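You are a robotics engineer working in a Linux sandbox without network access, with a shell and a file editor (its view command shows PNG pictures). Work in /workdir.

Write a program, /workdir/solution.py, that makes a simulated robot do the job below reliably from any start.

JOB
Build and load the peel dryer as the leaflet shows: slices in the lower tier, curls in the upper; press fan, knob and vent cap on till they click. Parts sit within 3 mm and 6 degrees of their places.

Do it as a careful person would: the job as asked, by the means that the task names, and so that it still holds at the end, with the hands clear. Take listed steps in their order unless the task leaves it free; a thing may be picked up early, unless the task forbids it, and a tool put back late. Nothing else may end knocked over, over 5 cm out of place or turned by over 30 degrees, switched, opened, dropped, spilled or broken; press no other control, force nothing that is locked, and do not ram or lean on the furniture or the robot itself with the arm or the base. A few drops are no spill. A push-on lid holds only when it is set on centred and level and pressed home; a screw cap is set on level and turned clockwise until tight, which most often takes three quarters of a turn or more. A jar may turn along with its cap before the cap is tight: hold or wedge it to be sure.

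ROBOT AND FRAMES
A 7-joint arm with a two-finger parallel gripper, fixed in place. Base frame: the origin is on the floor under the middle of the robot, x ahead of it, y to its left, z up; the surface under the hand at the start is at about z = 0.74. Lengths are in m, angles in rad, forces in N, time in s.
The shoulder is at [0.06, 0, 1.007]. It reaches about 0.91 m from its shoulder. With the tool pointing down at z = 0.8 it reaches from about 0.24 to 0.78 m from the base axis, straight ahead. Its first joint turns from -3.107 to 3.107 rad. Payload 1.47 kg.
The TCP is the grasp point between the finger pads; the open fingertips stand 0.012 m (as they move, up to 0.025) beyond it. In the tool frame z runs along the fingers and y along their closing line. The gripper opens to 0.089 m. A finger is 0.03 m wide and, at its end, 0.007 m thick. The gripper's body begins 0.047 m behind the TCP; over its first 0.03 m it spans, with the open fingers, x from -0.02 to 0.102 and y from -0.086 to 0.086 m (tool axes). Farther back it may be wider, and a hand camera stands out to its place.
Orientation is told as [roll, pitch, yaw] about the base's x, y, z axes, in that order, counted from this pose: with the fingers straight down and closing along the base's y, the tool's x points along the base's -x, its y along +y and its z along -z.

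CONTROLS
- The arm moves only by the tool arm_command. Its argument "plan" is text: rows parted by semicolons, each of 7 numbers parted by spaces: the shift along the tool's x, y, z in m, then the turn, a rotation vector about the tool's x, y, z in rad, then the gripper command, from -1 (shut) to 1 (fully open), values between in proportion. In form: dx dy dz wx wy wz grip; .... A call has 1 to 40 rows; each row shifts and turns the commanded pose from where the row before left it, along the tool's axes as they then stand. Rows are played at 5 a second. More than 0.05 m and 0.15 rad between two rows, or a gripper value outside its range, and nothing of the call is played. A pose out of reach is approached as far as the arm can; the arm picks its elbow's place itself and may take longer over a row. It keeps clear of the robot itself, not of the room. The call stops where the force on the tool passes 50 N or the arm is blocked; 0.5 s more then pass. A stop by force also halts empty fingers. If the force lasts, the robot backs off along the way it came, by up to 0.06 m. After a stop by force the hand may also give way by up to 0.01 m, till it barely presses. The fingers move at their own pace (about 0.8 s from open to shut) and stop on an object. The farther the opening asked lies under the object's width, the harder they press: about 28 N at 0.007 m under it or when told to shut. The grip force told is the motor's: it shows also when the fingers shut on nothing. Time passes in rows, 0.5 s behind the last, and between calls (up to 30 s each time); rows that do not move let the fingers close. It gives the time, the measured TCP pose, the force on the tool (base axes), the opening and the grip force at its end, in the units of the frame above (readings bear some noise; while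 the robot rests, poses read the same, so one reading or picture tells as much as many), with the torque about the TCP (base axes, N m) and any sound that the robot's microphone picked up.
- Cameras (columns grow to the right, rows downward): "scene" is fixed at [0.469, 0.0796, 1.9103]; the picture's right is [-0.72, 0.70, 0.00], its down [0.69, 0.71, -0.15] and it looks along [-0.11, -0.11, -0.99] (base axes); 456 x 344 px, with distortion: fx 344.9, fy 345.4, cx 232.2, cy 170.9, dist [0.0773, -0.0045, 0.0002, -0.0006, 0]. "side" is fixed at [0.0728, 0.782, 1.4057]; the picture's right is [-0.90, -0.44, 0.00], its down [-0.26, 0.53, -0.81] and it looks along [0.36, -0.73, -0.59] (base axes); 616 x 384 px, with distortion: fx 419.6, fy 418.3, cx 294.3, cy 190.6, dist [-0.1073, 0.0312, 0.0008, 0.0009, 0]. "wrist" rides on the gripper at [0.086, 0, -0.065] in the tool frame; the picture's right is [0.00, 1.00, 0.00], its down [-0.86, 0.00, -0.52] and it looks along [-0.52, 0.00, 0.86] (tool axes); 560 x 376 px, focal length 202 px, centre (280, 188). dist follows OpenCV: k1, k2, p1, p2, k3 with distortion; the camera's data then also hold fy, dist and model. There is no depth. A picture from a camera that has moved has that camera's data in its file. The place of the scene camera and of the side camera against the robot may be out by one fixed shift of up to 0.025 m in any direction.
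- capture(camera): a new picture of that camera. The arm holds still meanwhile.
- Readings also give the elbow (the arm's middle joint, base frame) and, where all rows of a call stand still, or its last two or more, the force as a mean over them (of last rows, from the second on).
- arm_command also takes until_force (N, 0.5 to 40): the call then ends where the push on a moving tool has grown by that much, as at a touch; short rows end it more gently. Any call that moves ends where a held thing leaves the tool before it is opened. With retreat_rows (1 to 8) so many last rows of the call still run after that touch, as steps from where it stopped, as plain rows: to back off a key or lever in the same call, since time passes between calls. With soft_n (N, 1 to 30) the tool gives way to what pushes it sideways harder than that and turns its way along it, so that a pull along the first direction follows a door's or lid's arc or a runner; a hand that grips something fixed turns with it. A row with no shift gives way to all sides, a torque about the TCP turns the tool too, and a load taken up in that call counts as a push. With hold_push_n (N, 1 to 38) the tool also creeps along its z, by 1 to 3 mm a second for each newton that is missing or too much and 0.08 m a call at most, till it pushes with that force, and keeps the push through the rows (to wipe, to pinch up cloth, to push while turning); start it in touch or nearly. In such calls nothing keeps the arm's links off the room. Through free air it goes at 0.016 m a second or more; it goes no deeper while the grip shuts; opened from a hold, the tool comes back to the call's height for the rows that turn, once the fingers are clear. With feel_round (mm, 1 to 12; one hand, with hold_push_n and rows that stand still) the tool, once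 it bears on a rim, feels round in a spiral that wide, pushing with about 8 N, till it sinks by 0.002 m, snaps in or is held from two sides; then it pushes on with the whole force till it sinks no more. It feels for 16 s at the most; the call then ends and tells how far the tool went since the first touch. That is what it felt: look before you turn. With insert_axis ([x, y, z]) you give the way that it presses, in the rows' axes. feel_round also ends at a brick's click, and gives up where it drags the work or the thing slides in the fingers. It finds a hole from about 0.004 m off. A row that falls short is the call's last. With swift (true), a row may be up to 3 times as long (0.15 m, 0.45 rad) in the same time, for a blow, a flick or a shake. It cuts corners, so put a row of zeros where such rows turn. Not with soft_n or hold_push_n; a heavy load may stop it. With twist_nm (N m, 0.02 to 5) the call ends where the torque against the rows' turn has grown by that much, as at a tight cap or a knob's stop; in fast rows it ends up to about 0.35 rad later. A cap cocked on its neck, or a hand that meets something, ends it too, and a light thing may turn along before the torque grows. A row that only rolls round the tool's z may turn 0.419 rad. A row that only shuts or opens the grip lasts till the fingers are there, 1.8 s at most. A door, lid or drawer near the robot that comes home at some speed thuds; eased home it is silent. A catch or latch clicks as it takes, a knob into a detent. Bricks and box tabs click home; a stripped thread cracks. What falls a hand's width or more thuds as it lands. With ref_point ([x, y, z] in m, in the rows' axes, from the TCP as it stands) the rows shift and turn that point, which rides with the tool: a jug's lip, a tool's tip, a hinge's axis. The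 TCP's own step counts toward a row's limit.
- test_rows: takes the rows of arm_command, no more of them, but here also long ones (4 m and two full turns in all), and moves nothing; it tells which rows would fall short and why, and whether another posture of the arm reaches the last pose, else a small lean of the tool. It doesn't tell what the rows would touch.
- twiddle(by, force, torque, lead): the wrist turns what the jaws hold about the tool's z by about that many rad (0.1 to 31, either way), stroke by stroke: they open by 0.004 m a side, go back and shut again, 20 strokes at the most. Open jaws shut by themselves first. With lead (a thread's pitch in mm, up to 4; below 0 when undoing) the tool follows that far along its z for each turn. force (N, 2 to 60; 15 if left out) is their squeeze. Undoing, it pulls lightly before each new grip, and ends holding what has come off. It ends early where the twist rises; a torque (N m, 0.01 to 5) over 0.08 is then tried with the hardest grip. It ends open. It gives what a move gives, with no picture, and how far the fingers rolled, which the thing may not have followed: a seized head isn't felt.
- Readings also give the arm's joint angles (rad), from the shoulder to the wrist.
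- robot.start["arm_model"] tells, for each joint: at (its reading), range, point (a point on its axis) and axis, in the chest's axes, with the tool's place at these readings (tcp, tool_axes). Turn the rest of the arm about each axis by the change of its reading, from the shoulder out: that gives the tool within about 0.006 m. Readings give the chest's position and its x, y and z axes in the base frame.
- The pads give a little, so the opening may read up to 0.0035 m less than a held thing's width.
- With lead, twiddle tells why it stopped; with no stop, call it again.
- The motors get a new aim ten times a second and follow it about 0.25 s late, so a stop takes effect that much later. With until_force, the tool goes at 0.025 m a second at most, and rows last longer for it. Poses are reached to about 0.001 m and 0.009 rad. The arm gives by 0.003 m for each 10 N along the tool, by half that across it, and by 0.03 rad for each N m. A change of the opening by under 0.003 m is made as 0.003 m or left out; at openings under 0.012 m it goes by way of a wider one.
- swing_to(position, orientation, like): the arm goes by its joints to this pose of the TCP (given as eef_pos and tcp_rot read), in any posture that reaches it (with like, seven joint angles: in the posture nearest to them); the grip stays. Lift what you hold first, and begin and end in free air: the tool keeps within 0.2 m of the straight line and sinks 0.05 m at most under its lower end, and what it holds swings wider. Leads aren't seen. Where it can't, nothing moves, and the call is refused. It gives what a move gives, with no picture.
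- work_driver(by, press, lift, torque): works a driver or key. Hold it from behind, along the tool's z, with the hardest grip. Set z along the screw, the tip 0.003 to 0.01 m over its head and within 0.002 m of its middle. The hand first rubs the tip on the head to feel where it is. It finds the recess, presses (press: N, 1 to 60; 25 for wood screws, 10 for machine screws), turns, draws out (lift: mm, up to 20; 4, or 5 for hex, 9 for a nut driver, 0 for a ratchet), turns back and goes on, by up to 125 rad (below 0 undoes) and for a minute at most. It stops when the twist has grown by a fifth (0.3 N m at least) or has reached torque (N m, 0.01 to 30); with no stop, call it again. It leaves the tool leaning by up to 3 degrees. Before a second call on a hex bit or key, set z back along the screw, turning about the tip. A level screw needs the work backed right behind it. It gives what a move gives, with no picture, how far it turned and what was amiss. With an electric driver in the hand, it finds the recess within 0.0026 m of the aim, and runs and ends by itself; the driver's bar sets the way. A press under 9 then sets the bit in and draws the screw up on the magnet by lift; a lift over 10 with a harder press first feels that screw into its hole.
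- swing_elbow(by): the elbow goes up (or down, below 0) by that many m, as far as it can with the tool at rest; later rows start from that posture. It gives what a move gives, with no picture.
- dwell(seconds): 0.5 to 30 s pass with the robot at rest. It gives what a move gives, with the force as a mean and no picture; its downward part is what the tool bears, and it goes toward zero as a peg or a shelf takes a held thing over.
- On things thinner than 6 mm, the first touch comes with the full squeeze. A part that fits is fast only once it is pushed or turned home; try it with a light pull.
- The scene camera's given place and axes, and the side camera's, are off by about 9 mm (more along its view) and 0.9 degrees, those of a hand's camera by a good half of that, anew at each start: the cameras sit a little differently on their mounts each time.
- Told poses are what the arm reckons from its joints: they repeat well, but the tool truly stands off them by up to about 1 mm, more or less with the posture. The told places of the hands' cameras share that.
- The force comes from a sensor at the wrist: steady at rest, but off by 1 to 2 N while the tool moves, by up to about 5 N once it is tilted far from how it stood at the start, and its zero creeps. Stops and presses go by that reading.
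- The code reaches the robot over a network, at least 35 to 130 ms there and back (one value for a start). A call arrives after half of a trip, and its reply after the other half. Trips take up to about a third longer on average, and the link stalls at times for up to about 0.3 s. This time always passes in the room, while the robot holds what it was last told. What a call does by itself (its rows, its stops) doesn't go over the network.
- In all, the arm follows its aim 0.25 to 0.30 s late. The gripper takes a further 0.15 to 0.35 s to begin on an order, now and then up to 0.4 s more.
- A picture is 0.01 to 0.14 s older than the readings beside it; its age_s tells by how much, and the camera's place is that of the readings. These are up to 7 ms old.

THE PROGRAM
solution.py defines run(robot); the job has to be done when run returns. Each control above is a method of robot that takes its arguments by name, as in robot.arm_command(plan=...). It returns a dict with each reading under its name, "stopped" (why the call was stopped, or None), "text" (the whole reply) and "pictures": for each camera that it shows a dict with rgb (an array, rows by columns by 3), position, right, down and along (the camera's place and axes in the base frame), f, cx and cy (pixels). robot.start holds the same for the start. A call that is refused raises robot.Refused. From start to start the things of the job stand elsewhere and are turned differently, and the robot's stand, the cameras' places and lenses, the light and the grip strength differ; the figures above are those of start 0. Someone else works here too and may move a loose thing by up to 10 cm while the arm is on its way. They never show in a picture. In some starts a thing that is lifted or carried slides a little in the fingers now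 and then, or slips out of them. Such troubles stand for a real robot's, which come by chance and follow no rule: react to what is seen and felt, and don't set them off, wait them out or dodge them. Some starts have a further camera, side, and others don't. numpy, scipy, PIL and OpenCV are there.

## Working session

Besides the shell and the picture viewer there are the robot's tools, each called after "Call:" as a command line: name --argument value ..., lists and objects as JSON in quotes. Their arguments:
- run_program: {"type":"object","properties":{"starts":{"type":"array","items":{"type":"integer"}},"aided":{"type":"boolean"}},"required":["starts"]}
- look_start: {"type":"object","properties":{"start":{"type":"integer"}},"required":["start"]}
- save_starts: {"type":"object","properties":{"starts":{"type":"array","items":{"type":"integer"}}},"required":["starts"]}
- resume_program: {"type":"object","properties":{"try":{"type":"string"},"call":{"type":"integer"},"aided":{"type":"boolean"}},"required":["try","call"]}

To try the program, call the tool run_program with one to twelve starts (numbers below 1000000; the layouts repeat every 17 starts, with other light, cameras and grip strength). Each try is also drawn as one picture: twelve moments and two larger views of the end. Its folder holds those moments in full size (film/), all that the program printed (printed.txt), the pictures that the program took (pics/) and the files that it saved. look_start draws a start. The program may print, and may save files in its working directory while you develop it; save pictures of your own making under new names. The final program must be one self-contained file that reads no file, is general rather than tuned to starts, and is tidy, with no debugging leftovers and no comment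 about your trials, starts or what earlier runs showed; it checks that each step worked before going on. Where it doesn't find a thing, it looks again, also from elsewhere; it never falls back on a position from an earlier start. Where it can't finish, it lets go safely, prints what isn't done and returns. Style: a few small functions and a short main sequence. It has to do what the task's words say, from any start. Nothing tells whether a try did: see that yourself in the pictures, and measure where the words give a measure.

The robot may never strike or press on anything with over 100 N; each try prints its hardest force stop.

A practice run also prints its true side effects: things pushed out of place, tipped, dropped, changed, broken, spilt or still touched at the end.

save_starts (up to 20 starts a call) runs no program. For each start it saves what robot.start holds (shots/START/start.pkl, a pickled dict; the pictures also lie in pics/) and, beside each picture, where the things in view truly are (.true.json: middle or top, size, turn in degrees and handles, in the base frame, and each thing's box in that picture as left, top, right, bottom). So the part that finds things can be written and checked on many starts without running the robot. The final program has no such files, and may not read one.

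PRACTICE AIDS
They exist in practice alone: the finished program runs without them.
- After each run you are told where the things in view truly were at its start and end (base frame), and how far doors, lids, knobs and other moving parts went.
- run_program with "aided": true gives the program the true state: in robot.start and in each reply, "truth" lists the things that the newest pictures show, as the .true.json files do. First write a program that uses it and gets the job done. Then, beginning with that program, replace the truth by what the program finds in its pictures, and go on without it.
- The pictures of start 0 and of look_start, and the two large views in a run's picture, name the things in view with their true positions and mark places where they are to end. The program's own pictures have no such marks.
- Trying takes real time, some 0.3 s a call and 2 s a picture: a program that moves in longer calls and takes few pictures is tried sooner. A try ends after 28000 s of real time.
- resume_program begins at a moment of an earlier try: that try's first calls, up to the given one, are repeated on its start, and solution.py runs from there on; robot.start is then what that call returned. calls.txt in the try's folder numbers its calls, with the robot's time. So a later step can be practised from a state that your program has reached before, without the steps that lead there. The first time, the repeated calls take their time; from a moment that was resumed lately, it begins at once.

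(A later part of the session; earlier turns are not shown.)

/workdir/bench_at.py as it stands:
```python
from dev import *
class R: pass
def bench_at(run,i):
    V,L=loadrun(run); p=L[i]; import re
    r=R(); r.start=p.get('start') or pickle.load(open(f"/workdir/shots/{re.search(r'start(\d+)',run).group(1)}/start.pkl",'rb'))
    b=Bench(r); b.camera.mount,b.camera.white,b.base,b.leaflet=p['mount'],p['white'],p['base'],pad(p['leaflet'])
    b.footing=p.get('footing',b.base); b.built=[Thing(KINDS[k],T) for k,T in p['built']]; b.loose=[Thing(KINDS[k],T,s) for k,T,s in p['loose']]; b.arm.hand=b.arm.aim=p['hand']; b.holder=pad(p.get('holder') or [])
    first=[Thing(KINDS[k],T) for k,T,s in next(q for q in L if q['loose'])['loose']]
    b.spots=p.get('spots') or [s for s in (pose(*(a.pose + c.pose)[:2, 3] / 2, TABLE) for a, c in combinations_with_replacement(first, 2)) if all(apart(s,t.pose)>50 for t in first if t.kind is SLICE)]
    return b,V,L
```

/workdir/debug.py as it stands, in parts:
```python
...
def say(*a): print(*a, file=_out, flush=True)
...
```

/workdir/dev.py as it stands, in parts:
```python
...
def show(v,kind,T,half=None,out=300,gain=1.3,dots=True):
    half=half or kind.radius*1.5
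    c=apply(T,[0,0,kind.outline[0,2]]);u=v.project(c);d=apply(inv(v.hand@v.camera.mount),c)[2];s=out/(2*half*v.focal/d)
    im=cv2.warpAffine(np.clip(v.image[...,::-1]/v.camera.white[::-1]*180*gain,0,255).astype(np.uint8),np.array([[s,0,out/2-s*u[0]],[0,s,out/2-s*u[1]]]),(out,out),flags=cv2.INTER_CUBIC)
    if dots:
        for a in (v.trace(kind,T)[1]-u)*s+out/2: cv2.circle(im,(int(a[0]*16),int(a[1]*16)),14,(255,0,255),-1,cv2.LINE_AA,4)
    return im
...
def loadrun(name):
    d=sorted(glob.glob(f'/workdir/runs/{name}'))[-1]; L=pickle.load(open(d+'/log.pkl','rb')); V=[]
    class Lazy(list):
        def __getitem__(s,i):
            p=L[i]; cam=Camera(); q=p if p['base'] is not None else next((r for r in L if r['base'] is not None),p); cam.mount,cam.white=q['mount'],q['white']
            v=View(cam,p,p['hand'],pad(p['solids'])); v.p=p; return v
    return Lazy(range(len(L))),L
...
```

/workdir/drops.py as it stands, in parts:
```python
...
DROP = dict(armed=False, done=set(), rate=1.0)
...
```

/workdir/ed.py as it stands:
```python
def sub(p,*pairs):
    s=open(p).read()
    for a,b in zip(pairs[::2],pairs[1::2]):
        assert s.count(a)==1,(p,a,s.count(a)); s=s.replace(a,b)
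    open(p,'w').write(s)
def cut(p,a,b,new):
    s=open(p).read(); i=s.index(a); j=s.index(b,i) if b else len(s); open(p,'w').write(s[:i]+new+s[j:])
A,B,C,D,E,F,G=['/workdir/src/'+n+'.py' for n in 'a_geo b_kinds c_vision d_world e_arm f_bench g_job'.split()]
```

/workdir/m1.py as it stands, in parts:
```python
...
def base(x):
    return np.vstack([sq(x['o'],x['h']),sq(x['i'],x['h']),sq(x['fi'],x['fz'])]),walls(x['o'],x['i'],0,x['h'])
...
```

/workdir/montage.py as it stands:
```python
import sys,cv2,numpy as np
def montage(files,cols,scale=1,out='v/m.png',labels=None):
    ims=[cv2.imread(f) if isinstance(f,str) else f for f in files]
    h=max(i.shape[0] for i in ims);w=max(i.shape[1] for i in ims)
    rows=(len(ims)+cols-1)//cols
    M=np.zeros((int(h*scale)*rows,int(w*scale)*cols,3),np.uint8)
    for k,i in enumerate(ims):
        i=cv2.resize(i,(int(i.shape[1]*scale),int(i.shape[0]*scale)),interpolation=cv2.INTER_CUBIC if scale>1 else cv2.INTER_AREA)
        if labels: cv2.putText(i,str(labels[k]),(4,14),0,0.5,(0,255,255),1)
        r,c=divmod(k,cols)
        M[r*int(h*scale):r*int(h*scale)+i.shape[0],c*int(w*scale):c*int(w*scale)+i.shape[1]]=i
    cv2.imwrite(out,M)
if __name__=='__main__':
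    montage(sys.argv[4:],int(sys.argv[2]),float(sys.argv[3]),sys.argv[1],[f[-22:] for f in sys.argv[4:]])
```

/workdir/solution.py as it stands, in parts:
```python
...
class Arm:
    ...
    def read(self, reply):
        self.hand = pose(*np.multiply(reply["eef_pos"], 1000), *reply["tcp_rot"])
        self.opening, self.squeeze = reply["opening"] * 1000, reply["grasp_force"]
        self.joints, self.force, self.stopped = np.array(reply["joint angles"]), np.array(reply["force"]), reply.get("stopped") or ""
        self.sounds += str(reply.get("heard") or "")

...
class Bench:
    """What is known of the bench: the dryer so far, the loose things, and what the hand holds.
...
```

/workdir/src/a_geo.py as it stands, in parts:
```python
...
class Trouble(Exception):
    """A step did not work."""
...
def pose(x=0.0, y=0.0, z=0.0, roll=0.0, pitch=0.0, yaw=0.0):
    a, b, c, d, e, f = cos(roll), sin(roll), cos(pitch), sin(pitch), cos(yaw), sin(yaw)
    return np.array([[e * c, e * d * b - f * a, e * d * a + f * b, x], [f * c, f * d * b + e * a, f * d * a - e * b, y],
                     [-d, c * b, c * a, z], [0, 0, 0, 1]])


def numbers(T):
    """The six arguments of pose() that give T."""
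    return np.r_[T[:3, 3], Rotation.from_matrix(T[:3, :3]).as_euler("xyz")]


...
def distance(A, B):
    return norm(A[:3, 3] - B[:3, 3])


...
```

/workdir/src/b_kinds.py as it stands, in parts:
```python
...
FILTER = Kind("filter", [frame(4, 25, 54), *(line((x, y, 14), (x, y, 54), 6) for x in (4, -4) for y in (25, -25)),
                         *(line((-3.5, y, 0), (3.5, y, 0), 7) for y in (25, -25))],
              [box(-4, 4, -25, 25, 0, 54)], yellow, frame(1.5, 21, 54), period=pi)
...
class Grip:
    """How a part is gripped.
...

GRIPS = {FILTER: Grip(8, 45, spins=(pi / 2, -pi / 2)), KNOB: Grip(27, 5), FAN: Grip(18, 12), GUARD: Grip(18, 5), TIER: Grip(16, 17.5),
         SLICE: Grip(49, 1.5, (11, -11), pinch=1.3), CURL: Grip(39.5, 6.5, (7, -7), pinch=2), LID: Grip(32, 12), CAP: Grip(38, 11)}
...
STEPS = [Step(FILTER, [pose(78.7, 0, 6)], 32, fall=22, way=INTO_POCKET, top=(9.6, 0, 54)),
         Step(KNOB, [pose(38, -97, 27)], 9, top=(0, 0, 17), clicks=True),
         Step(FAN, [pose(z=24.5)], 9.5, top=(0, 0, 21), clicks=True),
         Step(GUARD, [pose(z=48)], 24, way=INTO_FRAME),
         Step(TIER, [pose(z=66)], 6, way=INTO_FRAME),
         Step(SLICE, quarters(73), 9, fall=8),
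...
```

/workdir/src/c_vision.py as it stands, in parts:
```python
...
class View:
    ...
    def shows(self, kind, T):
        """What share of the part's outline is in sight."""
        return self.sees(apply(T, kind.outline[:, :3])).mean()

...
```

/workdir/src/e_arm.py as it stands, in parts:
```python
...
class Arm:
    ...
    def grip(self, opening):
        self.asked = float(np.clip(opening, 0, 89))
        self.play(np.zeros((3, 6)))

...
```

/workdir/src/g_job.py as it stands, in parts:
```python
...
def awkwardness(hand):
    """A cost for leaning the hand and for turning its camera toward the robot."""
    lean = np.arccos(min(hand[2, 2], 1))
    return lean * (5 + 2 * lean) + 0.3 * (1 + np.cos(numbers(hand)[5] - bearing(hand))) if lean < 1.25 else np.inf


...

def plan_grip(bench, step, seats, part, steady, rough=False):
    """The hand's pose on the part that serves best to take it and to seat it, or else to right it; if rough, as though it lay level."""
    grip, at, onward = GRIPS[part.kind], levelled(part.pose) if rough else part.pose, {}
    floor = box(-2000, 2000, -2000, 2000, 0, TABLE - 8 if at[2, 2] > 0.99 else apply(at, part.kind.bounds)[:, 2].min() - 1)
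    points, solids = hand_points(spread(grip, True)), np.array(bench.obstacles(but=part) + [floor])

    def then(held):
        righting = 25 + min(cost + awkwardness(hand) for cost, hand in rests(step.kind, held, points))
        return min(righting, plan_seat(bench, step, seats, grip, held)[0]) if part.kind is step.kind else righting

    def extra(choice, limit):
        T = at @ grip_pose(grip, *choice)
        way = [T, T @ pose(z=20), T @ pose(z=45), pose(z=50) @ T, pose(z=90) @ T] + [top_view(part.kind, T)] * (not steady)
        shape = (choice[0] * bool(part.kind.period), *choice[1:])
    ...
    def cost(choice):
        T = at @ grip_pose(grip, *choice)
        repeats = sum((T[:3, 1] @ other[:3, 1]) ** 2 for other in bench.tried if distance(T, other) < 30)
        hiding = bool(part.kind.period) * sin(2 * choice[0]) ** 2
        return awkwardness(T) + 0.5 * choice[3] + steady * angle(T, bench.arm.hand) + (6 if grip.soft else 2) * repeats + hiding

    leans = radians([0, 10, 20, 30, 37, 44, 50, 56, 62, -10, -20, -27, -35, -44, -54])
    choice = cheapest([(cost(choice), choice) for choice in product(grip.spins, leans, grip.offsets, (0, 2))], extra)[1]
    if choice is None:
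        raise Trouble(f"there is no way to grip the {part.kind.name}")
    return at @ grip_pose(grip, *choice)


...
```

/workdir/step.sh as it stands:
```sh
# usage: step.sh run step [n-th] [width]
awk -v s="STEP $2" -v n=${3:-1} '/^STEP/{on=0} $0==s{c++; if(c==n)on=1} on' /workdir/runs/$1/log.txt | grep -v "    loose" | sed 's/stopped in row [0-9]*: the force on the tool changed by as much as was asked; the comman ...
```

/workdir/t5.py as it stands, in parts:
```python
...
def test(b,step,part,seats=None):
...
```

```bash
cd /workdir && cp old/solution_031.py solution.py
cat > v4.py <<'E'
import glob,re
import numpy as np
R={}
for d in sorted(glob.glob('runs/03[01]_*')):
    T=open(d+'/log.txt').read()
    steps=T.split('\nSTEP ')[1:]
    for n,s in enumerate(steps):
        name=s.split('\n')[0]+str(n)
        for seg in re.findall(r'  seat_part call.*?(?:  let_go|$)',s,re.S):
            tr=[(np.array(eval(a)),float(b)) for a,b in re.findall(r'track \w+ (\[.*?\]) ([\d.]+)',seg)][:2]
            if len(tr)==2: R.setdefault(name,[]).append((np.hypot(*(tr[0][0]+tr[1][0])[:2]),abs((tr[0][0]+tr[1][0])[5]),tr[1][1]))
for k,v in R.items():
    v=np.array(v); print(k,len(v),'shift pct',np.percentile(v[:,0],[50,80,95,100]).round(1),'yaw',np.percentile(v[:,1],[50,95,100]).round(1),'score',np.percentile(v[:,2],[0,10,50]).round(2))
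E
python v4.py; grep -h ^END runs/031_*/log.txt | cut -c1-230
```

```text
filter0 23 shift pct [0.3 0.5 0.7 0.9] yaw [0.  0.1 0.1] score [0.77 0.83 0.87]
knob1 24 shift pct [0.4 0.5 0.7 0.8] yaw [0.  0.2 0.2] score [0.76 0.8  0.82]
fan2 24 shift pct [0.3 0.7 1.2 1.6] yaw [0.1 0.2 0.4] score [0.77 0.78 0.83]
guard3 25 shift pct [0.2 0.5 0.7 0.7] yaw [0.  0.2 0.2] score [0.68 0.72 0.76]
tier4 24 shift pct [0.3 0.4 0.7 0.8] yaw [0.1 0.2 0.3] score [0.65 0.76 0.8 ]
slice5 96 shift pct [0.4 0.6 1.1 1.3] yaw [0.  0.2 0.2] score [0.71 0.75 0.78]
tier6 24 shift pct [0.3 0.4 0.5 1.9] yaw [0.  0.2 0.7] score [0.55 0.7  0.74]
curl7 96 shift pct [0.4 0.7 1.2 1.5] yaw [0.1 0.2 0.4] score [0.62 0.68 0.74]
lid8 24 shift pct [0.4 0.4 0.5 0.6] yaw [0.1 0.2 0.3] score [0.55 0.56 0.62]
cap9 24 shift pct [0.8 1.3 1.6 2. ] yaw [0.2 0.5 0.8] score [0.69 0.7  0.75]
END filter 0.9; fan 0.3; guard 1.2; tier 0.3 0.3; slice 1.2/0.9 0.4/0.1 1.4/1.1 1.2/0.9; curl 1.1/0.9 1.3/1.1 1.2/0.9 1.8/1.4; lid 0.3; cap 0.3
END filter 1.5; fan 0.5; guard 0.8; tier 0.8 0.8; slice 1.8/1.0 1.1/1.0 0.7/0.2 0.8/1.0; curl 0.7/0.2 0.6/1.2 1.7/1.2 0.9/0.2; lid 0.5; cap 0.5
END filter 1.1; fan 0.5; guard 0.5; tier 1.0 0.8; slice 1.5/0.5 1.3/0.9 1.8/0.9 1.0/0.5; curl 1.0/0.9 1.3/0.7 1.6/0.8 0.3/0.9; lid 1.4; cap 1.4
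END filter 17.1@54; fan 0.6; guard 1.0; tier 1.3 1.3; slice 1.6/0.6 1.3/0.6 1.9/0.6 0.3/1.5; curl 1.2/1.6 0.3/1.5 1.2/0.7 1.8/1.5; lid 1.6; cap 1.6
END filter 1.0; fan 0.9; guard 1.1; tier 1.0 1.0; slice 1.4/0.6 1.6/1.6 0.6/0.6 1.4/1.4; curl 0.6/1.4 2.0/1.4 2.7/2.0 1.4/1.4; lid 1.0; cap 1.0
END filter 1.0; fan 0.2; guard 0.2; tier 0.2 0.2; slice 0.4/0.3 0.6/0.8 1.3/1.2 1.4/1.5; curl 1.2/1.4 0.4/0.3 0.9/0.9 1.4/1.4; lid 1.9; cap 1.9
END filter 0.7; fan 0.0; guard 0.0; tier 0.0 0.0; slice 5.8/5.8 5.1/5.1 4.1/4.1 6.4/6.4; curl 1.0/1.0 0.0/0.0 1.4/1.4 1.4/1.4; lid 2.2; cap 2.2
END filter 0.6; fan 0.6; guard 1.4; tier 0.6 0.8; slice 1.2/1.4 1.5/1.2 1.8/1.2 1.4/0.9; curl 2.2/2.3 0.9/1.2 0.2/0.9 0.3/1.1; lid 0.6; cap 0.6
END filter 1.4; fan 0.1; guard 0.9; tier 0.1 1.0; slice 1.8/1.8 0.7/0.6 0.4/0.4 0.9/1.0; curl 0.4/1.0 1.0/0.4 0.6/1.6 0.6/0.4; lid 1.0; cap 1.0
END filter 1.2; fan 0.0; guard 1.0; tier 1.0 1.0; slice 1.0/0.0 2.2/1.4 1.0/0.0 0.0/1.0; curl 1.0/0.0 2.0/1.0 1.4/1.0 0.0/1.0; lid 1.0; cap 1.0
END filter 1.3; fan 0.6; guard 1.0; tier 0.6 0.6; slice 0.4/0.8 0.3/0.6 0.3/0.7 0.6/0.6; curl 0.7/0.8 0.6/0.7 1.3/0.8 1.2/0.8; lid 1.6; cap 1.6
END filter 0.9; fan 0.7; guard 0.7; tier 0.9 0.9; slice 0.2/0.9 1.0/0.9 1.1/0.9 1.4/0.9; curl 1.0/0.9 0.2/0.9 1.1/0.9 1.1/1.1; lid 0.7; cap 0.7
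```

```bash
cd /workdir && sh step.sh 031_start123 filter 1 170 | grep -v "pic "; cat drops.py
```

```text
STEP filter
  take call 30
    grip plan [-0.0,2.0,74.0,0.0,10.0,-90.0] part [773.4,93.2,747.9,0.0,0.0,-45.3] cpu 0.2
      grip 24 -> 24.0 0.0
    grip plan [-0.0,2.0,74.0,0.0,10.0,-90.0] part [773.4,93.2,747.9,0.0,0.0,-45.3] cpu 0.1
    grip plan [0.0,2.0,74.0,0.0,10.0,-90.0] part [773.3,92.9,747.6,0.0,0.0,-45.6] cpu 0.1
      move (2.5,) 5N True left [-0.3,-0.3,-0.2] F [0.5,0.3,-0.2]
      grip 0 -> 8.0 27.4
  seat_part call 41
       stopped in row 23: the held thing left the tool; the commanded pose is now the measured one [0.3,0.4,-0.1] [-0.06,0.05,-0.01]
      grip -3.1 -> 0.0 23.1
   !! seat_part the part slipped out of the fingers
  recover call 45
  let_go call 45
      grip 17 -> 16.8 0.1
    hunt [482.2,210.7,800.8] [('filter',[503.1,198.3,747.8,0.0,-0.0,-48.2],0.83)] TRUE [([504.0,199.0,775.0],0)]
    track base [-0.3,0.2,-0.0,-0.0,-0.0,0.1] 0.89
  inspect 0 built; awry [] loose [] true []
  take call 63
    grip plan [0.0,0.0,71.8,-0.0,-0.0,-90.0] part [503.1,198.3,747.8,0.0,-0.0,-48.2] cpu 0.1
      grip 24 -> 24.0 0.1
    grip plan [0.0,0.0,71.8,-0.0,-0.0,-90.0] part [503.1,198.3,747.8,0.0,-0.0,-48.2] cpu 0.0
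    grip plan [0.0,0.0,71.8,0.0,0.0,-90.0] part [503.2,197.9,747.3,0.0,0.0,-48.4] cpu 0.0
      move (2.5,) 5N True left [-0.0,0.1,-0.8] F [0.3,0.3,0.0]
      grip 0 -> 8.0 27.9
  seat_part call 74
      drift [-0.2,-0.1,-0.3] [-0.29,-0.01,0.28,-0.0,0.07,0.0,-0.06]
    held [-0.0,0.0,0.0] [0.0,0.0,0.0] 1.0 open 8.0 28.0 true [-0.1,-0.3,0.4]
    track base [0.1,-0.1,0.0,0.0,0.0,-0.1] 0.86
      move (5,) 4N True left [-0.4,0.3,0.3] F [0.4,0.1,-0.4]
    held [-0.0,0.0,0.0] [0.0,0.0,0.0] 1.0 open 8.0 27.6 true [-0.8,-0.4,1.2]
    track base [0.1,0.1,0.0,-0.1,-0.0,0.0] 0.88
      move (1,) 4N True left [-0.2,-1.0,-0.0] F [0.5,0.4,-0.3]
      move (0.5,) 2.5N True left [-0.5,-1.6,-0.1] F [0.2,0.4,-0.3]
      move (1,) 12N True left [-0.6,-1.6,0.8] F [0.2,0.2,-0.1]
      move (1,) 12N True left [-1.0,0.6,0.5] F [2.0,-1.0,0.0]
      move (1,) 12N True left [-0.5,-0.4,-0.1] F [0.3,0.2,-0.5]
      move (1,) 12N True left [-0.6,-1.0,-0.1] F [0.4,0.3,-0.2]
      move (1,) 12N True left [-0.6,-1.1,-2.1] F [-0.6,-0.8,4.8]
      move (1,) 12N True left [-0.7,-1.2,-3.3] F [-1.1,-0.6,6.1]
    lower 0 False [-0.9,1.8,31.1,0.5,0.2,0.2]
      drift [-0.6,-0.8,0.3] [-0.06,0.0,0.05,0.0,0.01,-0.01,-0.01]
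    held [0.0,0.0,0.0] [0.0,0.0,0.0] 1.0 open 8.0 27.8 true [-1.2,0.1,0.2]
    track base [-0.2,0.0,0.1,0.1,0.0,-0.0] 0.85
      move (5,) 4N True left [-0.3,0.4,0.0] F [0.2,0.2,-0.3]
    held [0.0,0.0,0.0] [0.0,0.0,0.0] 1.0 open 8.0 28.1 true [-0.0,-0.1,0.6]
    track base [-0.1,-0.0,0.1,-0.0,0.0,0.0] 0.88
      move (1,) 4N True left [0.6,-0.5,0.1] F [0.2,0.4,-0.2]
       TOUCH [0.6,0.3,0.4] [-0.06,0.1,-0.02]
      move (0.5,) 2.5N False left [0.2,-1.2,-0.4] F [0.6,0.3,0.4]
      move (1,) 12N True left [-0.6,0.1,0.4] F [0.5,0.1,-0.6]
      move (1,) 12N True left [-0.1,-0.1,0.4] F [0.9,0.2,-0.4]
      move (1,) 12N True left [-0.1,0.4,-0.4] F [0.4,0.6,-0.4]
      move (1,) 12N True left [-0.2,-0.5,0.5] F [0.5,0.3,-0.5]
      move (1,) 12N True left [-0.5,-0.8,-2.0] F [-0.7,-0.7,4.5]
      move (1,) 12N True left [-0.5,-0.9,-3.1] F [-1.1,-0.6,5.8]
    lower 1 False [-1.1,2.1,30.9,0.6,0.1,0.1]
      drift [-0.4,0.4,0.8] [-0.08,-0.0,0.08,0.01,0.02,-0.01,-0.02]
    held [-0.0,0.0,0.0] [0.0,0.0,0.0] 1.0 open 8.0 28.0 true [-0.2,0.2,0.5]
    track base [0.2,0.0,-0.1,0.1,-0.0,-0.0] 0.86
      move (5,) 4N True left [-0.3,0.3,-0.2] F [0.0,0.2,0.0]
    held [-0.0,0.0,0.0] [0.0,0.0,0.0] 1.0 open 8.0 28.1 true [-0.4,-0.1,0.7]
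    track base [0.0,-0.0,-0.1,0.0,-0.0,-0.0] 0.89
      move (1,) 4N True left [0.6,-0.5,-0.1] F [0.5,0.5,-0.5]
       TOUCH [0.4,0.4,0.0] [-0.1,0.08,-0.02]
      move (0.5,) 2.5N False left [0.2,-1.2,-0.4] F [0.4,0.4,0.0]
      move (1,) 12N True left [-0.1,0.3,0.1] F [0.7,0.5,-0.2]
      move (1,) 12N True left [-0.6,0.1,-0.0] F [0.3,0.4,-0.4]
      move (1,) 12N True left [-0.2,-0.3,0.5] F [0.4,0.7,-0.7]
      move (1,) 12N True left [0.4,-0.1,-0.6] F [0.2,0.4,-0.6]
      move (1,) 12N True left [0.0,-0.3,0.0] F [0.7,0.6,0.8]
      move (1,) 12N True left [0.1,-0.3,-0.7] F [0.6,0.6,1.0]
       TOUCH [0.9,1.3,-0.9] [-0.01,-0.05,-0.01]
      move (0.6,) 3N False left [-0.2,-0.4,-7.0] F [0.9,1.3,-0.9]
      move (0.8,) 16N True left [0.0,0.3,-3.9] F [-0.5,0.3,5.5]
    lower 2 True [-0.3,-0.2,21.6,0.4,0.2,0.1]
  let_go call 124
      grip 17 -> 16.8 0.0
  press_home call 127
      grip 0 -> 0.0 22.1
      move (5,) 5N True left [-0.2,0.2,0.1] F [0.4,0.3,-0.1]
       TOUCH [0.4,0.4,0.1] [-0.06,0.05,-0.02]
      move (0.8,) 4N False left [-0.6,-0.5,-26.0] F [0.4,0.4,0.1]
      move (0.8,) {} True left [0.0,0.9,-1.3] F [1.2,1.2,1.9]
      move (0.8,) {} True left [-0.0,-0.1,-2.4] F [0.0,-0.2,5.9]
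      move (0.8,) {} True left [0.5,-0.4,-2.4] F [0.4,0.0,5.9]
      move (0.8,) {} True left [0.1,0.2,-1.3] F [0.3,-0.3,5.7]
      move (0.8,) {} True left [-0.5,-0.0,-0.7] F [0.1,-0.4,5.8]
      move (0.8,) {} True left [-0.1,0.2,-0.9] F [0.7,-0.1,5.7]
      move (0.8,) {} True left [-0.1,0.1,-0.8] F [0.3,0.0,5.5]
      move (0.8,) {} True left [-0.3,0.4,-0.6] F [0.6,0.3,5.8]
      move (0.8,) {} True left [0.0,0.4,-0.3] F [0.5,0.1,5.9]
      move (0.8,) {} True left [0.4,-0.3,0.3] F [0.6,0.0,5.5]
      move (0.8,) {} True left [-0.0,0.2,0.0] F [0.7,-0.1,5.8]
      move (0.8,) {} True left [-0.1,0.2,0.3] F [0.4,0.2,5.7]
      move (0.8,) {} True left [0.1,-0.2,0.0] F [1.0,-0.4,5.7]
      move (0.8,) {} True left [-0.0,0.0,-0.1] F [0.2,0.0,5.4]
      move (0.8,) {} True left [-0.1,0.3,-0.3] F [-0.9,-1.0,6.9]
      grip 60 -> 60.0 0.2
  pressed True  max 6.9

# ---- drop test (development only)
import random, zlib
DROP = dict(armed=False, done=set(), rate=1.0)
_bcarry, _follow = Bench.carry, Arm.follow
def bcarry(b, target):
    key = (b.held.kind.name, len(b.built))
    DROP['armed'] = key not in DROP['done']
    DROP['done'].add(key)
    DROP['rng'] = random.Random(zlib.crc32(repr((key, b.arm.robot.start['eef_pos'], b.base.round(0).tolist())).encode()))
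    try: _bcarry(b, target)
    finally: DROP['armed'] = False
def follow(arm, path, **k):
    if not DROP['armed']: return _follow(arm, path, **k)
    DROP['armed'] = False
    n = DROP['rng'].randrange(0, min(len(path), 26))
    _follow(arm, path[:n])
    asked = arm.asked; arm.asked = arm.opening + 12
    arm.play([twist(A, B) * np.r_[arm.TOOL / 1000, arm.TOOL] for A, B in zip([arm.aim] + path[n:n + 3], path[n:n + 3])])
    arm.aim = arm.hand; arm.grip(asked)
    say('  DROP row', n, 'of', len(path), _n(arm.hand))
    if arm.holds(): return _follow(arm, path[n + 2:])
    raise Trouble('test drop')
Bench.carry, Arm.follow = bcarry, follow
```

```bash
cd /workdir && python - <<'E'
from ed import *
sub(B,'FILTER: Grip(8, 45, spins=(pi / 2, -pi / 2))','FILTER: Grip(8, 45, (0, 21, -21), (pi / 2, -pi / 2))')
sub(G,'''def plan_grip(bench, step, seats, part, steady, rough=False):
    """The hand's pose on the part that serves best to take it and to seat it, or else to right it; if rough, as though it lay level."""
''','''def plan_grip(bench, step, seats, part, steady, rough=False):
    """The hand's pose on the part that serves best to take it and to seat it, or else to right it.

    If rough, the part is taken to lie level where that leaves a way to grip it.
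    """
''',
'''return awkwardness(T) + 0.5 * choice[3] +''','''return awkwardness(T) + 0.25 * (abs(choice[2]) - abs(grip.offsets[0])) + 0.5 * choice[3] +''',
'''    if choice is None:
        raise Trouble(f"there is no way to grip''','''    if choice is None and rough and part.pose[2, 2] < 0.95:
        return plan_grip(bench, step, seats, part, steady)
    if choice is None:
        raise Trouble(f"there is no way to grip''')
E
cat > x.py <<'E'
from bench_at import *
b,V,L=bench_at('031_start122',19)
st=STEPS[0]
for t in b.loose:
    if t.kind is FILTER:
        try:
            t0=time.time(); H=plan_grip(b,st,st.seats,t,0,True); print(numbers(inv(b.base)@t.pose)*[1,1,1,57,57,57],'->',numbers(inv(b.base)@H)*[1,1,1,57,57,57],time.time()-t0)
        except Trouble as e: print(e)
E
python x.py; ls runs/003_start0/ | head; python - <<'E'
from dev import *
V,L=loadrun('031_start123')
ims=[]
for i in range(len(L)):
    for k,T,s in L[i]['loose']:
        if k=='filter' and distance(T,L[i]['hand'])<260 and V[i].shows(FILTER,T)>.5 and len(ims)<8: ims.append(show(V[i],FILTER,T@pose(z=-20),55,300,dots=False))
ims+= [ims[0]*0]*(8-len(ims))
cv2.imwrite('o.png',np.vstack([np.hstack(ims[:4]),np.hstack(ims[4:])]))
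E
```

```text
[ 78.17462404 -17.66360768  26.39295731 -36.2866059   -0.40527693  -0.77043579] -> [ 77.95447625   5.37788162 101.15224606   0.40529395   0.52237482 -90.30211211] 0.6866703033447266
there is no way to grip the filter
calls.txt
film
film.png
pics
printed.txt
shots.pkl
solution.py
```

View /workdir/o.png

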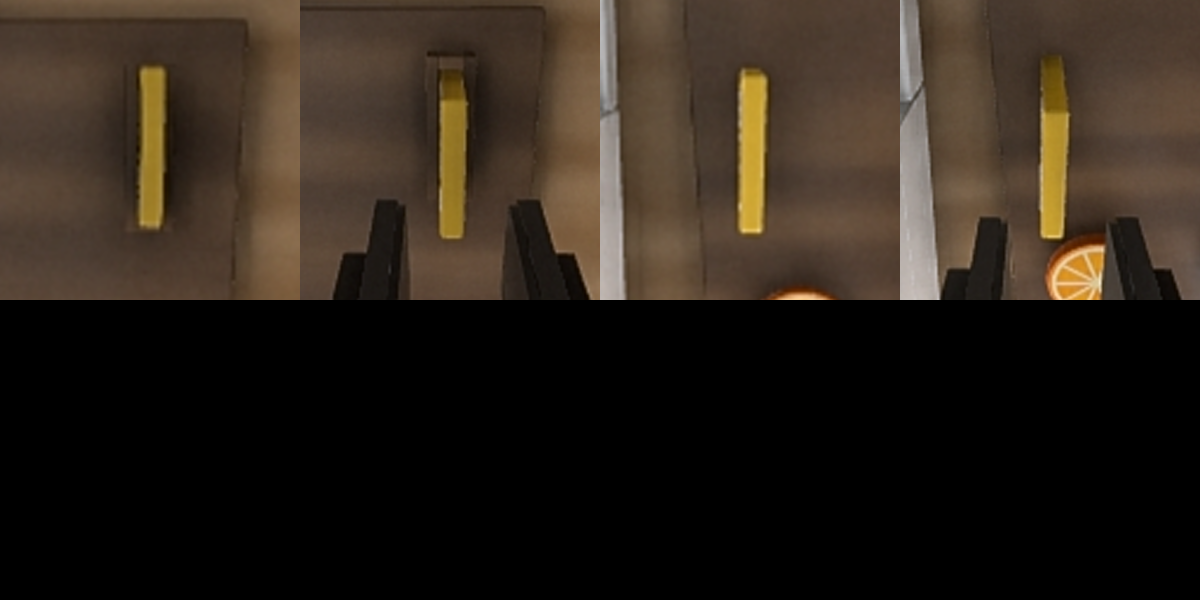

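```bash
cd /workdir
cat > fdrop.py <<'E'

# ---- filter drop test (development only)
del STEPS[1:]
RETRIES = 3
_bc2, _lower2 = Bench.carry, lower
def bc2(b, target):
    DROP.setdefault('mode', zlib.crc32(repr(b.base.round(0).tolist()).encode()) % 3)
    (_bcarry if DROP['mode'] == 0 else _bc2)(b, target)
def lower(b, step, seat, attempt):
    if DROP['mode'] == 0:
        DROP['mode'] = 5; DROP['done'].add((b.held.kind.name, len(b.built)))
        asked = b.arm.asked; b.arm.grip(b.arm.opening + 12); b.arm.grip(asked)
        say('  DROP over pocket'); raise Trouble('test drop')
    return _lower2(b, step, seat, attempt)
Bench.carry = bc2
E
cat > build.sh <<'E'
cd /workdir; cat src/[a-z]_*.py > solution.py; [ "$1" = final ] || cat debug.py >> solution.py; [ "$1" = drops ] && cat drops.py >> solution.py; [ "$1" = fdrop ] && cat drops.py fdrop.py >> solution.py; python -c "import ast;ast.parse(open('solution.py').read())"
E
sh build.sh fdrop
```

```text
(no output)
```

Call:
run_program --starts '[131,132,133,134,135,136,137,138]' --aided true

```text
start 131: the program ran to its end; ended at 259 s after 144 calls; force stops 0; side effects: none; picture: runs/035_start131/film.png
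truly, at the start (base frame, m): peel dryer base middle [0.465, -0.092, 0.776], turned -89.0 degrees; air filter middle [0.568, -0.481, 0.775], turned -90.0 degrees; fan guard middle [0.364, 0.085, 0.756], turned -87.0 degrees; drying tier middle [0.341, 0.258, 0.768], turned 27.0 degrees; mandarin slice middle [0.363, -0.236, 0.759], turned -90.0 degrees; mandarin slice middle [0.363, -0.316, 0.759], turned -90.0 degrees; mandarin slice middle [0.363, -0.396, 0.759], turned -90.0 degrees; mandarin slice middle [0.363, -0.476, 0.759], turned -90.0 degrees; drying tier middle [0.533, 0.094, 0.768], turned -87.0 degrees; peel curl middle [0.284, -0.475, 0.757], turned 14.0 degrees; peel curl middle [0.293, -0.346, 0.759], turned 39.0 degrees; peel curl middle [0.468, -0.396, 0.759], turned 50.0 degrees; peel curl middle [0.454, -0.472, 0.759], turned -3.0 degrees; dryer lid middle [0.537, 0.285, 0.759], turned 171.0 degrees; fan middle [0.542, -0.239, 0.758], turned -107.0 degrees; vent cap middle [0.694, -0.358, 0.75], turned 172.0 degrees
truly, at the end (base frame, m): peel dryer base middle [0.465, -0.092, 0.776], turned -89.0 degrees; air filter middle [0.49, -0.161, 0.773], turned -89.0 degrees; fan guard middle [0.364, 0.085, 0.756], turned -87.0 degrees; drying tier middle [0.341, 0.258, 0.768], turned 27.0 degrees; mandarin slice middle [0.363, -0.236, 0.759], turned -90.0 degrees; mandarin slice middle [0.363, -0.316, 0.759], turned -90.0 degrees; mandarin slice middle [0.363, -0.396, 0.759], turned -90.0 degrees; mandarin slice middle [0.363, -0.476, 0.759], turned -90.0 degrees; drying tier middle [0.533, 0.094, 0.768], turned -87.0 degrees; peel curl middle [0.284, -0.475, 0.757], turned 14.0 degrees; peel curl middle [0.293, -0.346, 0.759], turned 39.0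 degrees; peel curl middle [0.468, -0.396, 0.759], turned 50.0 degrees; peel curl middle [0.454, -0.472, 0.759], turned -3.0 degrees; dryer lid middle [0.537, 0.285, 0.759], turned 171.0 degrees; fan middle [0.542, -0.239, 0.758], turned -107.0 degrees; vent cap middle [0.694, -0.358, 0.75], turned 172.0 degrees
Trying again: test drop.
The dryer is built and loaded.
real 451 cpu 82 pics 23

start 132: the program ran to its end; ended at 268 s after 115 calls; force stops 0; side effects: none; picture: runs/035_start132/film.png
truly, at the start (base frame, m): peel dryer base middle [0.474, 0.353, 0.776], turned -45.0 degrees; air filter middle [0.812, 0.132, 0.775], turned -45.0 degrees; fan guard middle [0.257, 0.4, 0.756], turned -41.0 degrees; drying tier middle [0.129, 0.513, 0.768], turned -41.0 degrees; mandarin slice middle [0.494, 0.161, 0.759], turned -45.0 degrees; mandarin slice middle [0.551, 0.104, 0.759], turned -45.0 degrees; mandarin slice middle [0.607, 0.047, 0.759], turned -45.0 degrees; mandarin slice middle [0.664, -0.009, 0.759], turned -45.0 degrees; drying tier middle [0.369, 0.528, 0.768], turned -41.0 degrees; peel curl middle [0.561, 0.206, 0.759], turned -117.0 degrees; peel curl middle [0.625, 0.178, 0.759], turned 25.0 degrees; peel curl middle [0.491, 0.047, 0.756], turned -103.0 degrees; peel curl middle [0.75, 0.052, 0.759], turned 76.0 degrees; dryer lid middle [0.227, 0.683, 0.759], turned 74.0 degrees; fan middle [0.643, 0.306, 0.758], turned -45.0 degrees; vent cap middle [0.69, 0.212, 0.758], turned 14.0 degrees
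truly, at the end (base frame, m): peel dryer base middle [0.474, 0.353, 0.776], turned -45.0 degrees; air filter middle [0.676, 0.104, 0.775], turned 30.0 degrees; fan guard middle [0.257, 0.4, 0.756], turned -41.0 degrees; drying tier middle [0.129, 0.513, 0.768], turned -41.0 degrees; mandarin slice middle [0.494, 0.161, 0.759], turned -45.0 degrees; mandarin slice middle [0.551, 0.104, 0.759], turned -45.0 degrees; mandarin slice middle [0.607, 0.047, 0.759], turned -45.0 degrees; mandarin slice middle [0.664, -0.009, 0.759], turned -45.0 degrees; drying tier middle [0.369, 0.528, 0.768], turned -41.0 degrees; peel curl middle [0.561, 0.206, 0.759], turned -117.0 degrees; peel curl middle [0.625, 0.178, 0.759], turned 25.0 degrees; peel curl middle [0.491, 0.047, 0.756], turned -103.0 degrees; peel curl middle [0.75, 0.052, 0.759], turned 76.0 degrees; dryer lid middle [0.227, 0.683, 0.759], turned 74.0 degrees; fan middle [0.643, 0.306, 0.758], turned -45.0 degrees; vent cap middle [0.69, 0.212, 0.758], turned 14.0 degrees
Trying again: test drop.
Trying again: the filter has to be set down and gripped anew.
Trying again: the filter has to be set down and gripped anew.
SKIP the dryer cannot be looked over
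The dryer is built and loaded.
real 509 cpu 105 pics 26

start 133: the program ran to its end; ended at 248 s after 121 calls; force stops 0; side effects: none; picture: runs/035_start133/film.png
truly, at the start (base frame, m): peel dryer base middle [0.394, 0.419, 0.776], turned -49.0 degrees; air filter middle [0.742, 0.203, 0.775], turned -45.0 degrees; fan guard middle [0.189, 0.473, 0.756], turned -45.0 degrees; drying tier middle [0.052, 0.64, 0.768], turned 84.0 degrees; mandarin slice middle [0.424, 0.231, 0.759], turned -45.0 degrees; mandarin slice middle [0.48, 0.175, 0.759], turned -45.0 degrees; mandarin slice middle [0.537, 0.118, 0.759], turned -45.0 degrees; mandarin slice middle [0.593, 0.062, 0.759], turned -45.0 degrees; drying tier middle [0.309, 0.593, 0.768], turned -45.0 degrees; peel curl middle [0.478, 0.302, 0.759], turned -160.0 degrees; peel curl middle [0.533, 0.225, 0.759], turned 48.0 degrees; peel curl middle [0.584, 0.188, 0.759], turned 155.0 degrees; peel curl middle [0.557, -0.019, 0.755], turned -56.0 degrees; dryer lid middle [0.2, 0.782, 0.757], turned -128.0 degrees; fan middle [0.697, 0.245, 0.758], turned -131.0 degrees; vent cap middle [0.607, 0.262, 0.758], turned -77.0 degrees
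truly, at the end (base frame, m): peel dryer base middle [0.394, 0.419, 0.776], turned -49.0 degrees; air filter middle [0.458, 0.383, 0.773], turned -48.0 degrees; fan guard middle [0.189, 0.473, 0.756], turned -45.0 degrees; drying tier middle [0.052, 0.64, 0.768], turned 84.0 degrees; mandarin slice middle [0.424, 0.231, 0.759], turned -45.0 degrees; mandarin slice middle [0.48, 0.175, 0.759], turned -45.0 degrees; mandarin slice middle [0.537, 0.118, 0.759], turned -45.0 degrees; mandarin slice middle [0.593, 0.062, 0.759], turned -45.0 degrees; drying tier middle [0.309, 0.593, 0.768], turned -45.0 degrees; peel curl middle [0.478, 0.302, 0.759], turned -160.0 degrees; peel curl middle [0.533, 0.225, 0.759], turned 48.0 degrees; peel curl middle [0.584, 0.188, 0.759], turned 155.0 degrees; peel curl middle [0.557, -0.019, 0.755], turned -56.0 degrees; dryer lid middle [0.2, 0.782, 0.757], turned -128.0 degrees; fan middle [0.697, 0.245, 0.758], turned -131.0 degrees; vent cap middle [0.607, 0.262, 0.758], turned -77.0 degrees
Trying again: test drop.
The dryer is built and loaded.
real 554 cpu 130 pics 21

start 134: the program ran to its end; ended at 342 s after 183 calls; force stops 0; side effects: none; picture: runs/035_start134/film.png
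truly, at the start (base frame, m): peel dryer base middle [0.513, -0.091, 0.776], turned -91.0 degrees; air filter middle [0.56, -0.492, 0.775], turned -91.0 degrees; fan guard middle [0.343, 0.108, 0.756], turned -121.0 degrees; drying tier middle [0.396, 0.339, 0.768], turned -153.0 degrees; mandarin slice middle [0.359, -0.243, 0.759], turned -91.0 degrees; mandarin slice middle [0.358, -0.323, 0.759], turned -91.0 degrees; mandarin slice middle [0.357, -0.403, 0.759], turned -91.0 degrees; mandarin slice middle [0.355, -0.483, 0.759], turned -91.0 degrees; drying tier middle [0.543, 0.115, 0.768], turned -90.0 degrees; peel curl middle [0.494, -0.295, 0.759], turned 36.0 degrees; peel curl middle [0.291, -0.424, 0.759], turned -115.0 degrees; peel curl middle [0.284, -0.327, 0.757], turned 89.0 degrees; peel curl middle [0.293, -0.226, 0.759], turned 174.0 degrees; dryer lid middle [0.603, 0.293, 0.759], turned -19.0 degrees; fan middle [0.567, -0.249, 0.758], turned -91.0 degrees; vent cap middle [0.719, -0.391, 0.75], turned -121.0 degrees
truly, at the end (base frame, m): peel dryer base middle [0.513, -0.091, 0.776], turned -91.0 degrees; air filter middle [0.536, -0.162, 0.789], turned -91.0 degrees; fan guard middle [0.343, 0.108, 0.756], turned -121.0 degrees; drying tier middle [0.396, 0.339, 0.768], turned -153.0 degrees; mandarin slice middle [0.359, -0.243, 0.759], turned -91.0 degrees; mandarin slice middle [0.358, -0.323, 0.759], turned -91.0 degrees; mandarin slice middle [0.357, -0.403, 0.759], turned -91.0 degrees; mandarin slice middle [0.355, -0.483, 0.759], turned -91.0 degrees; drying tier middle [0.543, 0.115, 0.768], turned -90.0 degrees; peel curl middle [0.494, -0.295, 0.759], turned 36.0 degrees; peel curl middle [0.291, -0.424, 0.759], turned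 -115.0 degrees; peel curl middle [0.284, -0.327, 0.757], turned 89.0 degrees; peel curl middle [0.293, -0.226, 0.759], turned 174.0 degrees; dryer lid middle [0.603, 0.293, 0.759], turned -19.0 degrees; fan middle [0.567, -0.249, 0.758], turned -91.0 degrees; vent cap middle [0.719, -0.391, 0.75], turned -121.0 degrees
Trying again: test drop.
Trying again: the fingers cannot reach the part in the dryer.
SKIP the filter could not be fitted
The dryer is built and loaded.
real 645 cpu 147 pics 31

start 135: the program ran to its end; ended at 261 s after 129 calls; force stops 0; side effects: none; picture: runs/035_start135/film.png
truly, at the start (base frame, m): peel dryer base middle [0.474, -0.081, 0.776], turned -95.0 degrees; air filter middle [0.568, -0.481, 0.775], turned -90.0 degrees; fan guard middle [0.347, 0.135, 0.756], turned 92.0 degrees; drying tier middle [0.379, 0.296, 0.768], turned -96.0 degrees; mandarin slice middle [0.363, -0.236, 0.759], turned -90.0 degrees; mandarin slice middle [0.363, -0.316, 0.759], turned -90.0 degrees; mandarin slice middle [0.363, -0.396, 0.759], turned -90.0 degrees; mandarin slice middle [0.363, -0.476, 0.759], turned -90.0 degrees; drying tier middle [0.538, 0.101, 0.768], turned -90.0 degrees; peel curl middle [0.441, -0.384, 0.759], turned 180.0 degrees; peel curl middle [0.501, -0.302, 0.759], turned -134.0 degrees; peel curl middle [0.287, -0.204, 0.756], turned 133.0 degrees; peel curl middle [0.452, -0.492, 0.759], turned 75.0 degrees; dryer lid middle [0.596, 0.301, 0.758], turned -170.0 degrees; fan middle [0.591, -0.31, 0.758], turned -76.0 degrees; vent cap middle [0.735, -0.45, 0.75], turned 175.0 degrees
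truly, at the end (base frame, m): peel dryer base middle [0.474, -0.081, 0.776], turned -95.0 degrees; air filter middle [0.491, -0.153, 0.773], turned -95.0 degrees; fan guard middle [0.347, 0.135, 0.756], turned 92.0 degrees; drying tier middle [0.379, 0.296, 0.768], turned -96.0 degrees; mandarin slice middle [0.363, -0.236, 0.759], turned -90.0 degrees; mandarin slice middle [0.363, -0.316, 0.759], turned -90.0 degrees; mandarin slice middle [0.363, -0.396, 0.759], turned -90.0 degrees; mandarin slice middle [0.363, -0.476, 0.759], turned -90.0 degrees; drying tier middle [0.538, 0.101, 0.768], turned -90.0 degrees; peel curl middle [0.441, -0.384, 0.759], turned 180.0 degrees; peel curl middle [0.501, -0.302, 0.759], turned -134.0 degrees; peel curl middle [0.287, -0.204, 0.756], turned 133.0 degrees; peel curl middle [0.452, -0.492, 0.759], turned 75.0 degrees; dryer lid middle [0.596, 0.301, 0.758], turned -170.0 degrees; fan middle [0.591, -0.31, 0.758], turned -76.0 degrees; vent cap middle [0.735, -0.45, 0.75], turned 175.0 degrees
Trying again: test drop.
The dryer is built and loaded.
real 598 cpu 144 pics 21

start 136: the program ran to its end; ended at 224 s after 120 calls; force stops 0; side effects: none; picture: runs/035_start136/film.png
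truly, at the start (base frame, m): peel dryer base middle [0.44, -0.029, 0.776], turned -88.0 degrees; air filter middle [0.568, -0.431, 0.775], turned -90.0 degrees; fan guard middle [0.351, 0.175, 0.756], turned -94.0 degrees; drying tier middle [0.362, 0.344, 0.768], turned -94.0 degrees; mandarin slice middle [0.363, -0.186, 0.759], turned -90.0 degrees; mandarin slice middle [0.363, -0.266, 0.759], turned -90.0 degrees; mandarin slice middle [0.363, -0.346, 0.759], turned -90.0 degrees; mandarin slice middle [0.363, -0.426, 0.759], turned -90.0 degrees; drying tier middle [0.521, 0.164, 0.768], turned -94.0 degrees; peel curl middle [0.426, -0.196, 0.759], turned -1.0 degrees; peel curl middle [0.296, -0.288, 0.759], turned 116.0 degrees; peel curl middle [0.497, -0.335, 0.759], turned -44.0 degrees; peel curl middle [0.432, -0.415, 0.759], turned -52.0 degrees; dryer lid middle [0.53, 0.377, 0.759], turned 8.0 degrees; fan middle [0.676, -0.332, 0.75], turned 19.0 degrees; vent cap middle [0.736, -0.41, 0.75], turned 69.0 degrees
truly, at the end (base frame, m): peel dryer base middle [0.44, -0.029, 0.776], turned -88.0 degrees; air filter middle [0.466, -0.099, 0.773], turned -89.0 degrees; fan guard middle [0.351, 0.175, 0.756], turned -94.0 degrees; drying tier middle [0.362, 0.344, 0.768], turned -94.0 degrees; mandarin slice middle [0.363, -0.186, 0.759], turned -90.0 degrees; mandarin slice middle [0.363, -0.266, 0.759], turned -90.0 degrees; mandarin slice middle [0.363, -0.346, 0.759], turned -90.0 degrees; mandarin slice middle [0.363, -0.426, 0.759], turned -90.0 degrees; drying tier middle [0.521, 0.164, 0.768], turned -94.0 degrees; peel curl middle [0.425, -0.196, 0.759], turned -1.0 degrees; peel curl middle [0.296, -0.287, 0.759], turned 116.0 degrees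; peel curl middle [0.497, -0.335, 0.759], turned -44.0 degrees; peel curl middle [0.432, -0.415, 0.759], turned -52.0 degrees; dryer lid middle [0.53, 0.377, 0.759], turned 8.0 degrees; fan middle [0.676, -0.332, 0.75], turned 19.0 degrees; vent cap middle [0.736, -0.41, 0.75], turned 69.0 degrees
Trying again: test drop.
The dryer is built and loaded.
real 416 cpu 82 pics 21

start 137: the program ran to its end; ended at 256 s after 130 calls; force stops 0; side effects: none; picture: runs/035_start137/film.png
truly, at the start (base frame, m): peel dryer base middle [0.403, 0.353, 0.776], turned -45.0 degrees; air filter middle [0.742, 0.132, 0.775], turned -45.0 degrees; fan guard middle [0.171, 0.371, 0.756], turned 144.0 degrees; drying tier middle [0.036, 0.51, 0.768], turned 49.0 degrees; mandarin slice middle [0.424, 0.161, 0.759], turned -45.0 degrees; mandarin slice middle [0.48, 0.104, 0.759], turned -45.0 degrees; mandarin slice middle [0.537, 0.047, 0.759], turned -45.0 degrees; mandarin slice middle [0.593, -0.009, 0.759], turned -45.0 degrees; drying tier middle [0.309, 0.523, 0.768], turned -45.0 degrees; peel curl middle [0.398, 0.069, 0.756], turned -35.0 degrees; peel curl middle [0.571, -0.082, 0.756], turned 37.0 degrees; peel curl middle [0.498, 0.189, 0.759], turned 94.0 degrees; peel curl middle [0.548, 0.15, 0.759], turned -36.0 degrees; dryer lid middle [0.159, 0.675, 0.759], turned -51.0 degrees; fan middle [0.568, 0.332, 0.758], turned -56.0 degrees; vent cap middle [0.706, 0.18, 0.758], turned -103.0 degrees
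truly, at the end (base frame, m): peel dryer base middle [0.403, 0.353, 0.776], turned -45.0 degrees; air filter middle [0.47, 0.321, 0.773], turned -45.0 degrees; fan guard middle [0.171, 0.371, 0.756], turned 144.0 degrees; drying tier middle [0.036, 0.51, 0.768], turned 49.0 degrees; mandarin slice middle [0.424, 0.161, 0.759], turned -45.0 degrees; mandarin slice middle [0.48, 0.104, 0.759], turned -45.0 degrees; mandarin slice middle [0.537, 0.047, 0.759], turned -45.0 degrees; mandarin slice middle [0.593, -0.009, 0.759], turned -45.0 degrees; drying tier middle [0.309, 0.523, 0.768], turned -45.0 degrees; peel curl middle [0.398, 0.069, 0.756], turned -35.0 degrees; peel curl middle [0.571, -0.082, 0.756], turned 37.0 degrees; peel curl middle [0.498, 0.189, 0.759], turned 94.0 degrees; peel curl middle [0.548, 0.15, 0.759], turned -36.0 degrees; dryer lid middle [0.159, 0.675, 0.759], turned -51.0 degrees; fan middle [0.568, 0.332, 0.758], turned -55.0 degrees; vent cap middle [0.706, 0.18, 0.758], turned -103.0 degrees
Trying again: test drop.
The dryer is built and loaded.
real 550 cpu 117 pics 21

start 138: the program ran to its end; ended at 201 s after 96 calls; force stops 0; side effects: none; picture: runs/035_start138/film.png
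truly, at the start (base frame, m): peel dryer base middle [0.53, 0.006, 0.776], turned -92.0 degrees; air filter middle [0.618, -0.381, 0.775], turned -90.0 degrees; fan guard middle [0.372, 0.197, 0.756], turned -10.0 degrees; drying tier middle [0.394, 0.438, 0.768], turned 25.0 degrees; mandarin slice middle [0.413, -0.136, 0.759], turned -90.0 degrees; mandarin slice middle [0.413, -0.216, 0.759], turned -90.0 degrees; mandarin slice middle [0.413, -0.296, 0.759], turned -90.0 degrees; mandarin slice middle [0.413, -0.376, 0.759], turned -90.0 degrees; drying tier middle [0.589, 0.209, 0.768], turned -90.0 degrees; peel curl middle [0.549, -0.211, 0.759], turned -79.0 degrees; peel curl middle [0.351, -0.329, 0.759], turned -85.0 degrees; peel curl middle [0.49, -0.276, 0.759], turned 70.0 degrees; peel curl middle [0.491, -0.363, 0.759], turned -163.0 degrees; dryer lid middle [0.635, 0.394, 0.759], turned 77.0 degrees; fan middle [0.562, -0.14, 0.758], turned 7.0 degrees; vent cap middle [0.782, -0.281, 0.75], turned 97.0 degrees
truly, at the end (base frame, m): peel dryer base middle [0.53, 0.006, 0.776], turned -92.0 degrees; air filter middle [0.552, -0.065, 0.773], turned -92.0 degrees; fan guard middle [0.372, 0.197, 0.756], turned -10.0 degrees; drying tier middle [0.394, 0.438, 0.768], turned 25.0 degrees; mandarin slice middle [0.413, -0.136, 0.759], turned -90.0 degrees; mandarin slice middle [0.413, -0.216, 0.759], turned -90.0 degrees; mandarin slice middle [0.413, -0.296, 0.759], turned -90.0 degrees; mandarin slice middle [0.413, -0.376, 0.759], turned -90.0 degrees; drying tier middle [0.589, 0.209, 0.768], turned -90.0 degrees; peel curl middle [0.549, -0.211, 0.759], turned -79.0 degrees; peel curl middle [0.351, -0.329, 0.759], turned -85.0 degrees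; peel curl middle [0.49, -0.276, 0.759], turned 70.0 degrees; peel curl middle [0.491, -0.363, 0.759], turned -163.0 degrees; dryer lid middle [0.635, 0.394, 0.759], turned 77.0 degrees; fan middle [0.562, -0.14, 0.758], turned 7.0 degrees; vent cap middle [0.782, -0.281, 0.75], turned 97.0 degrees
Trying again: test drop.
The dryer is built and loaded.
real 546 cpu 145 pics 19
```

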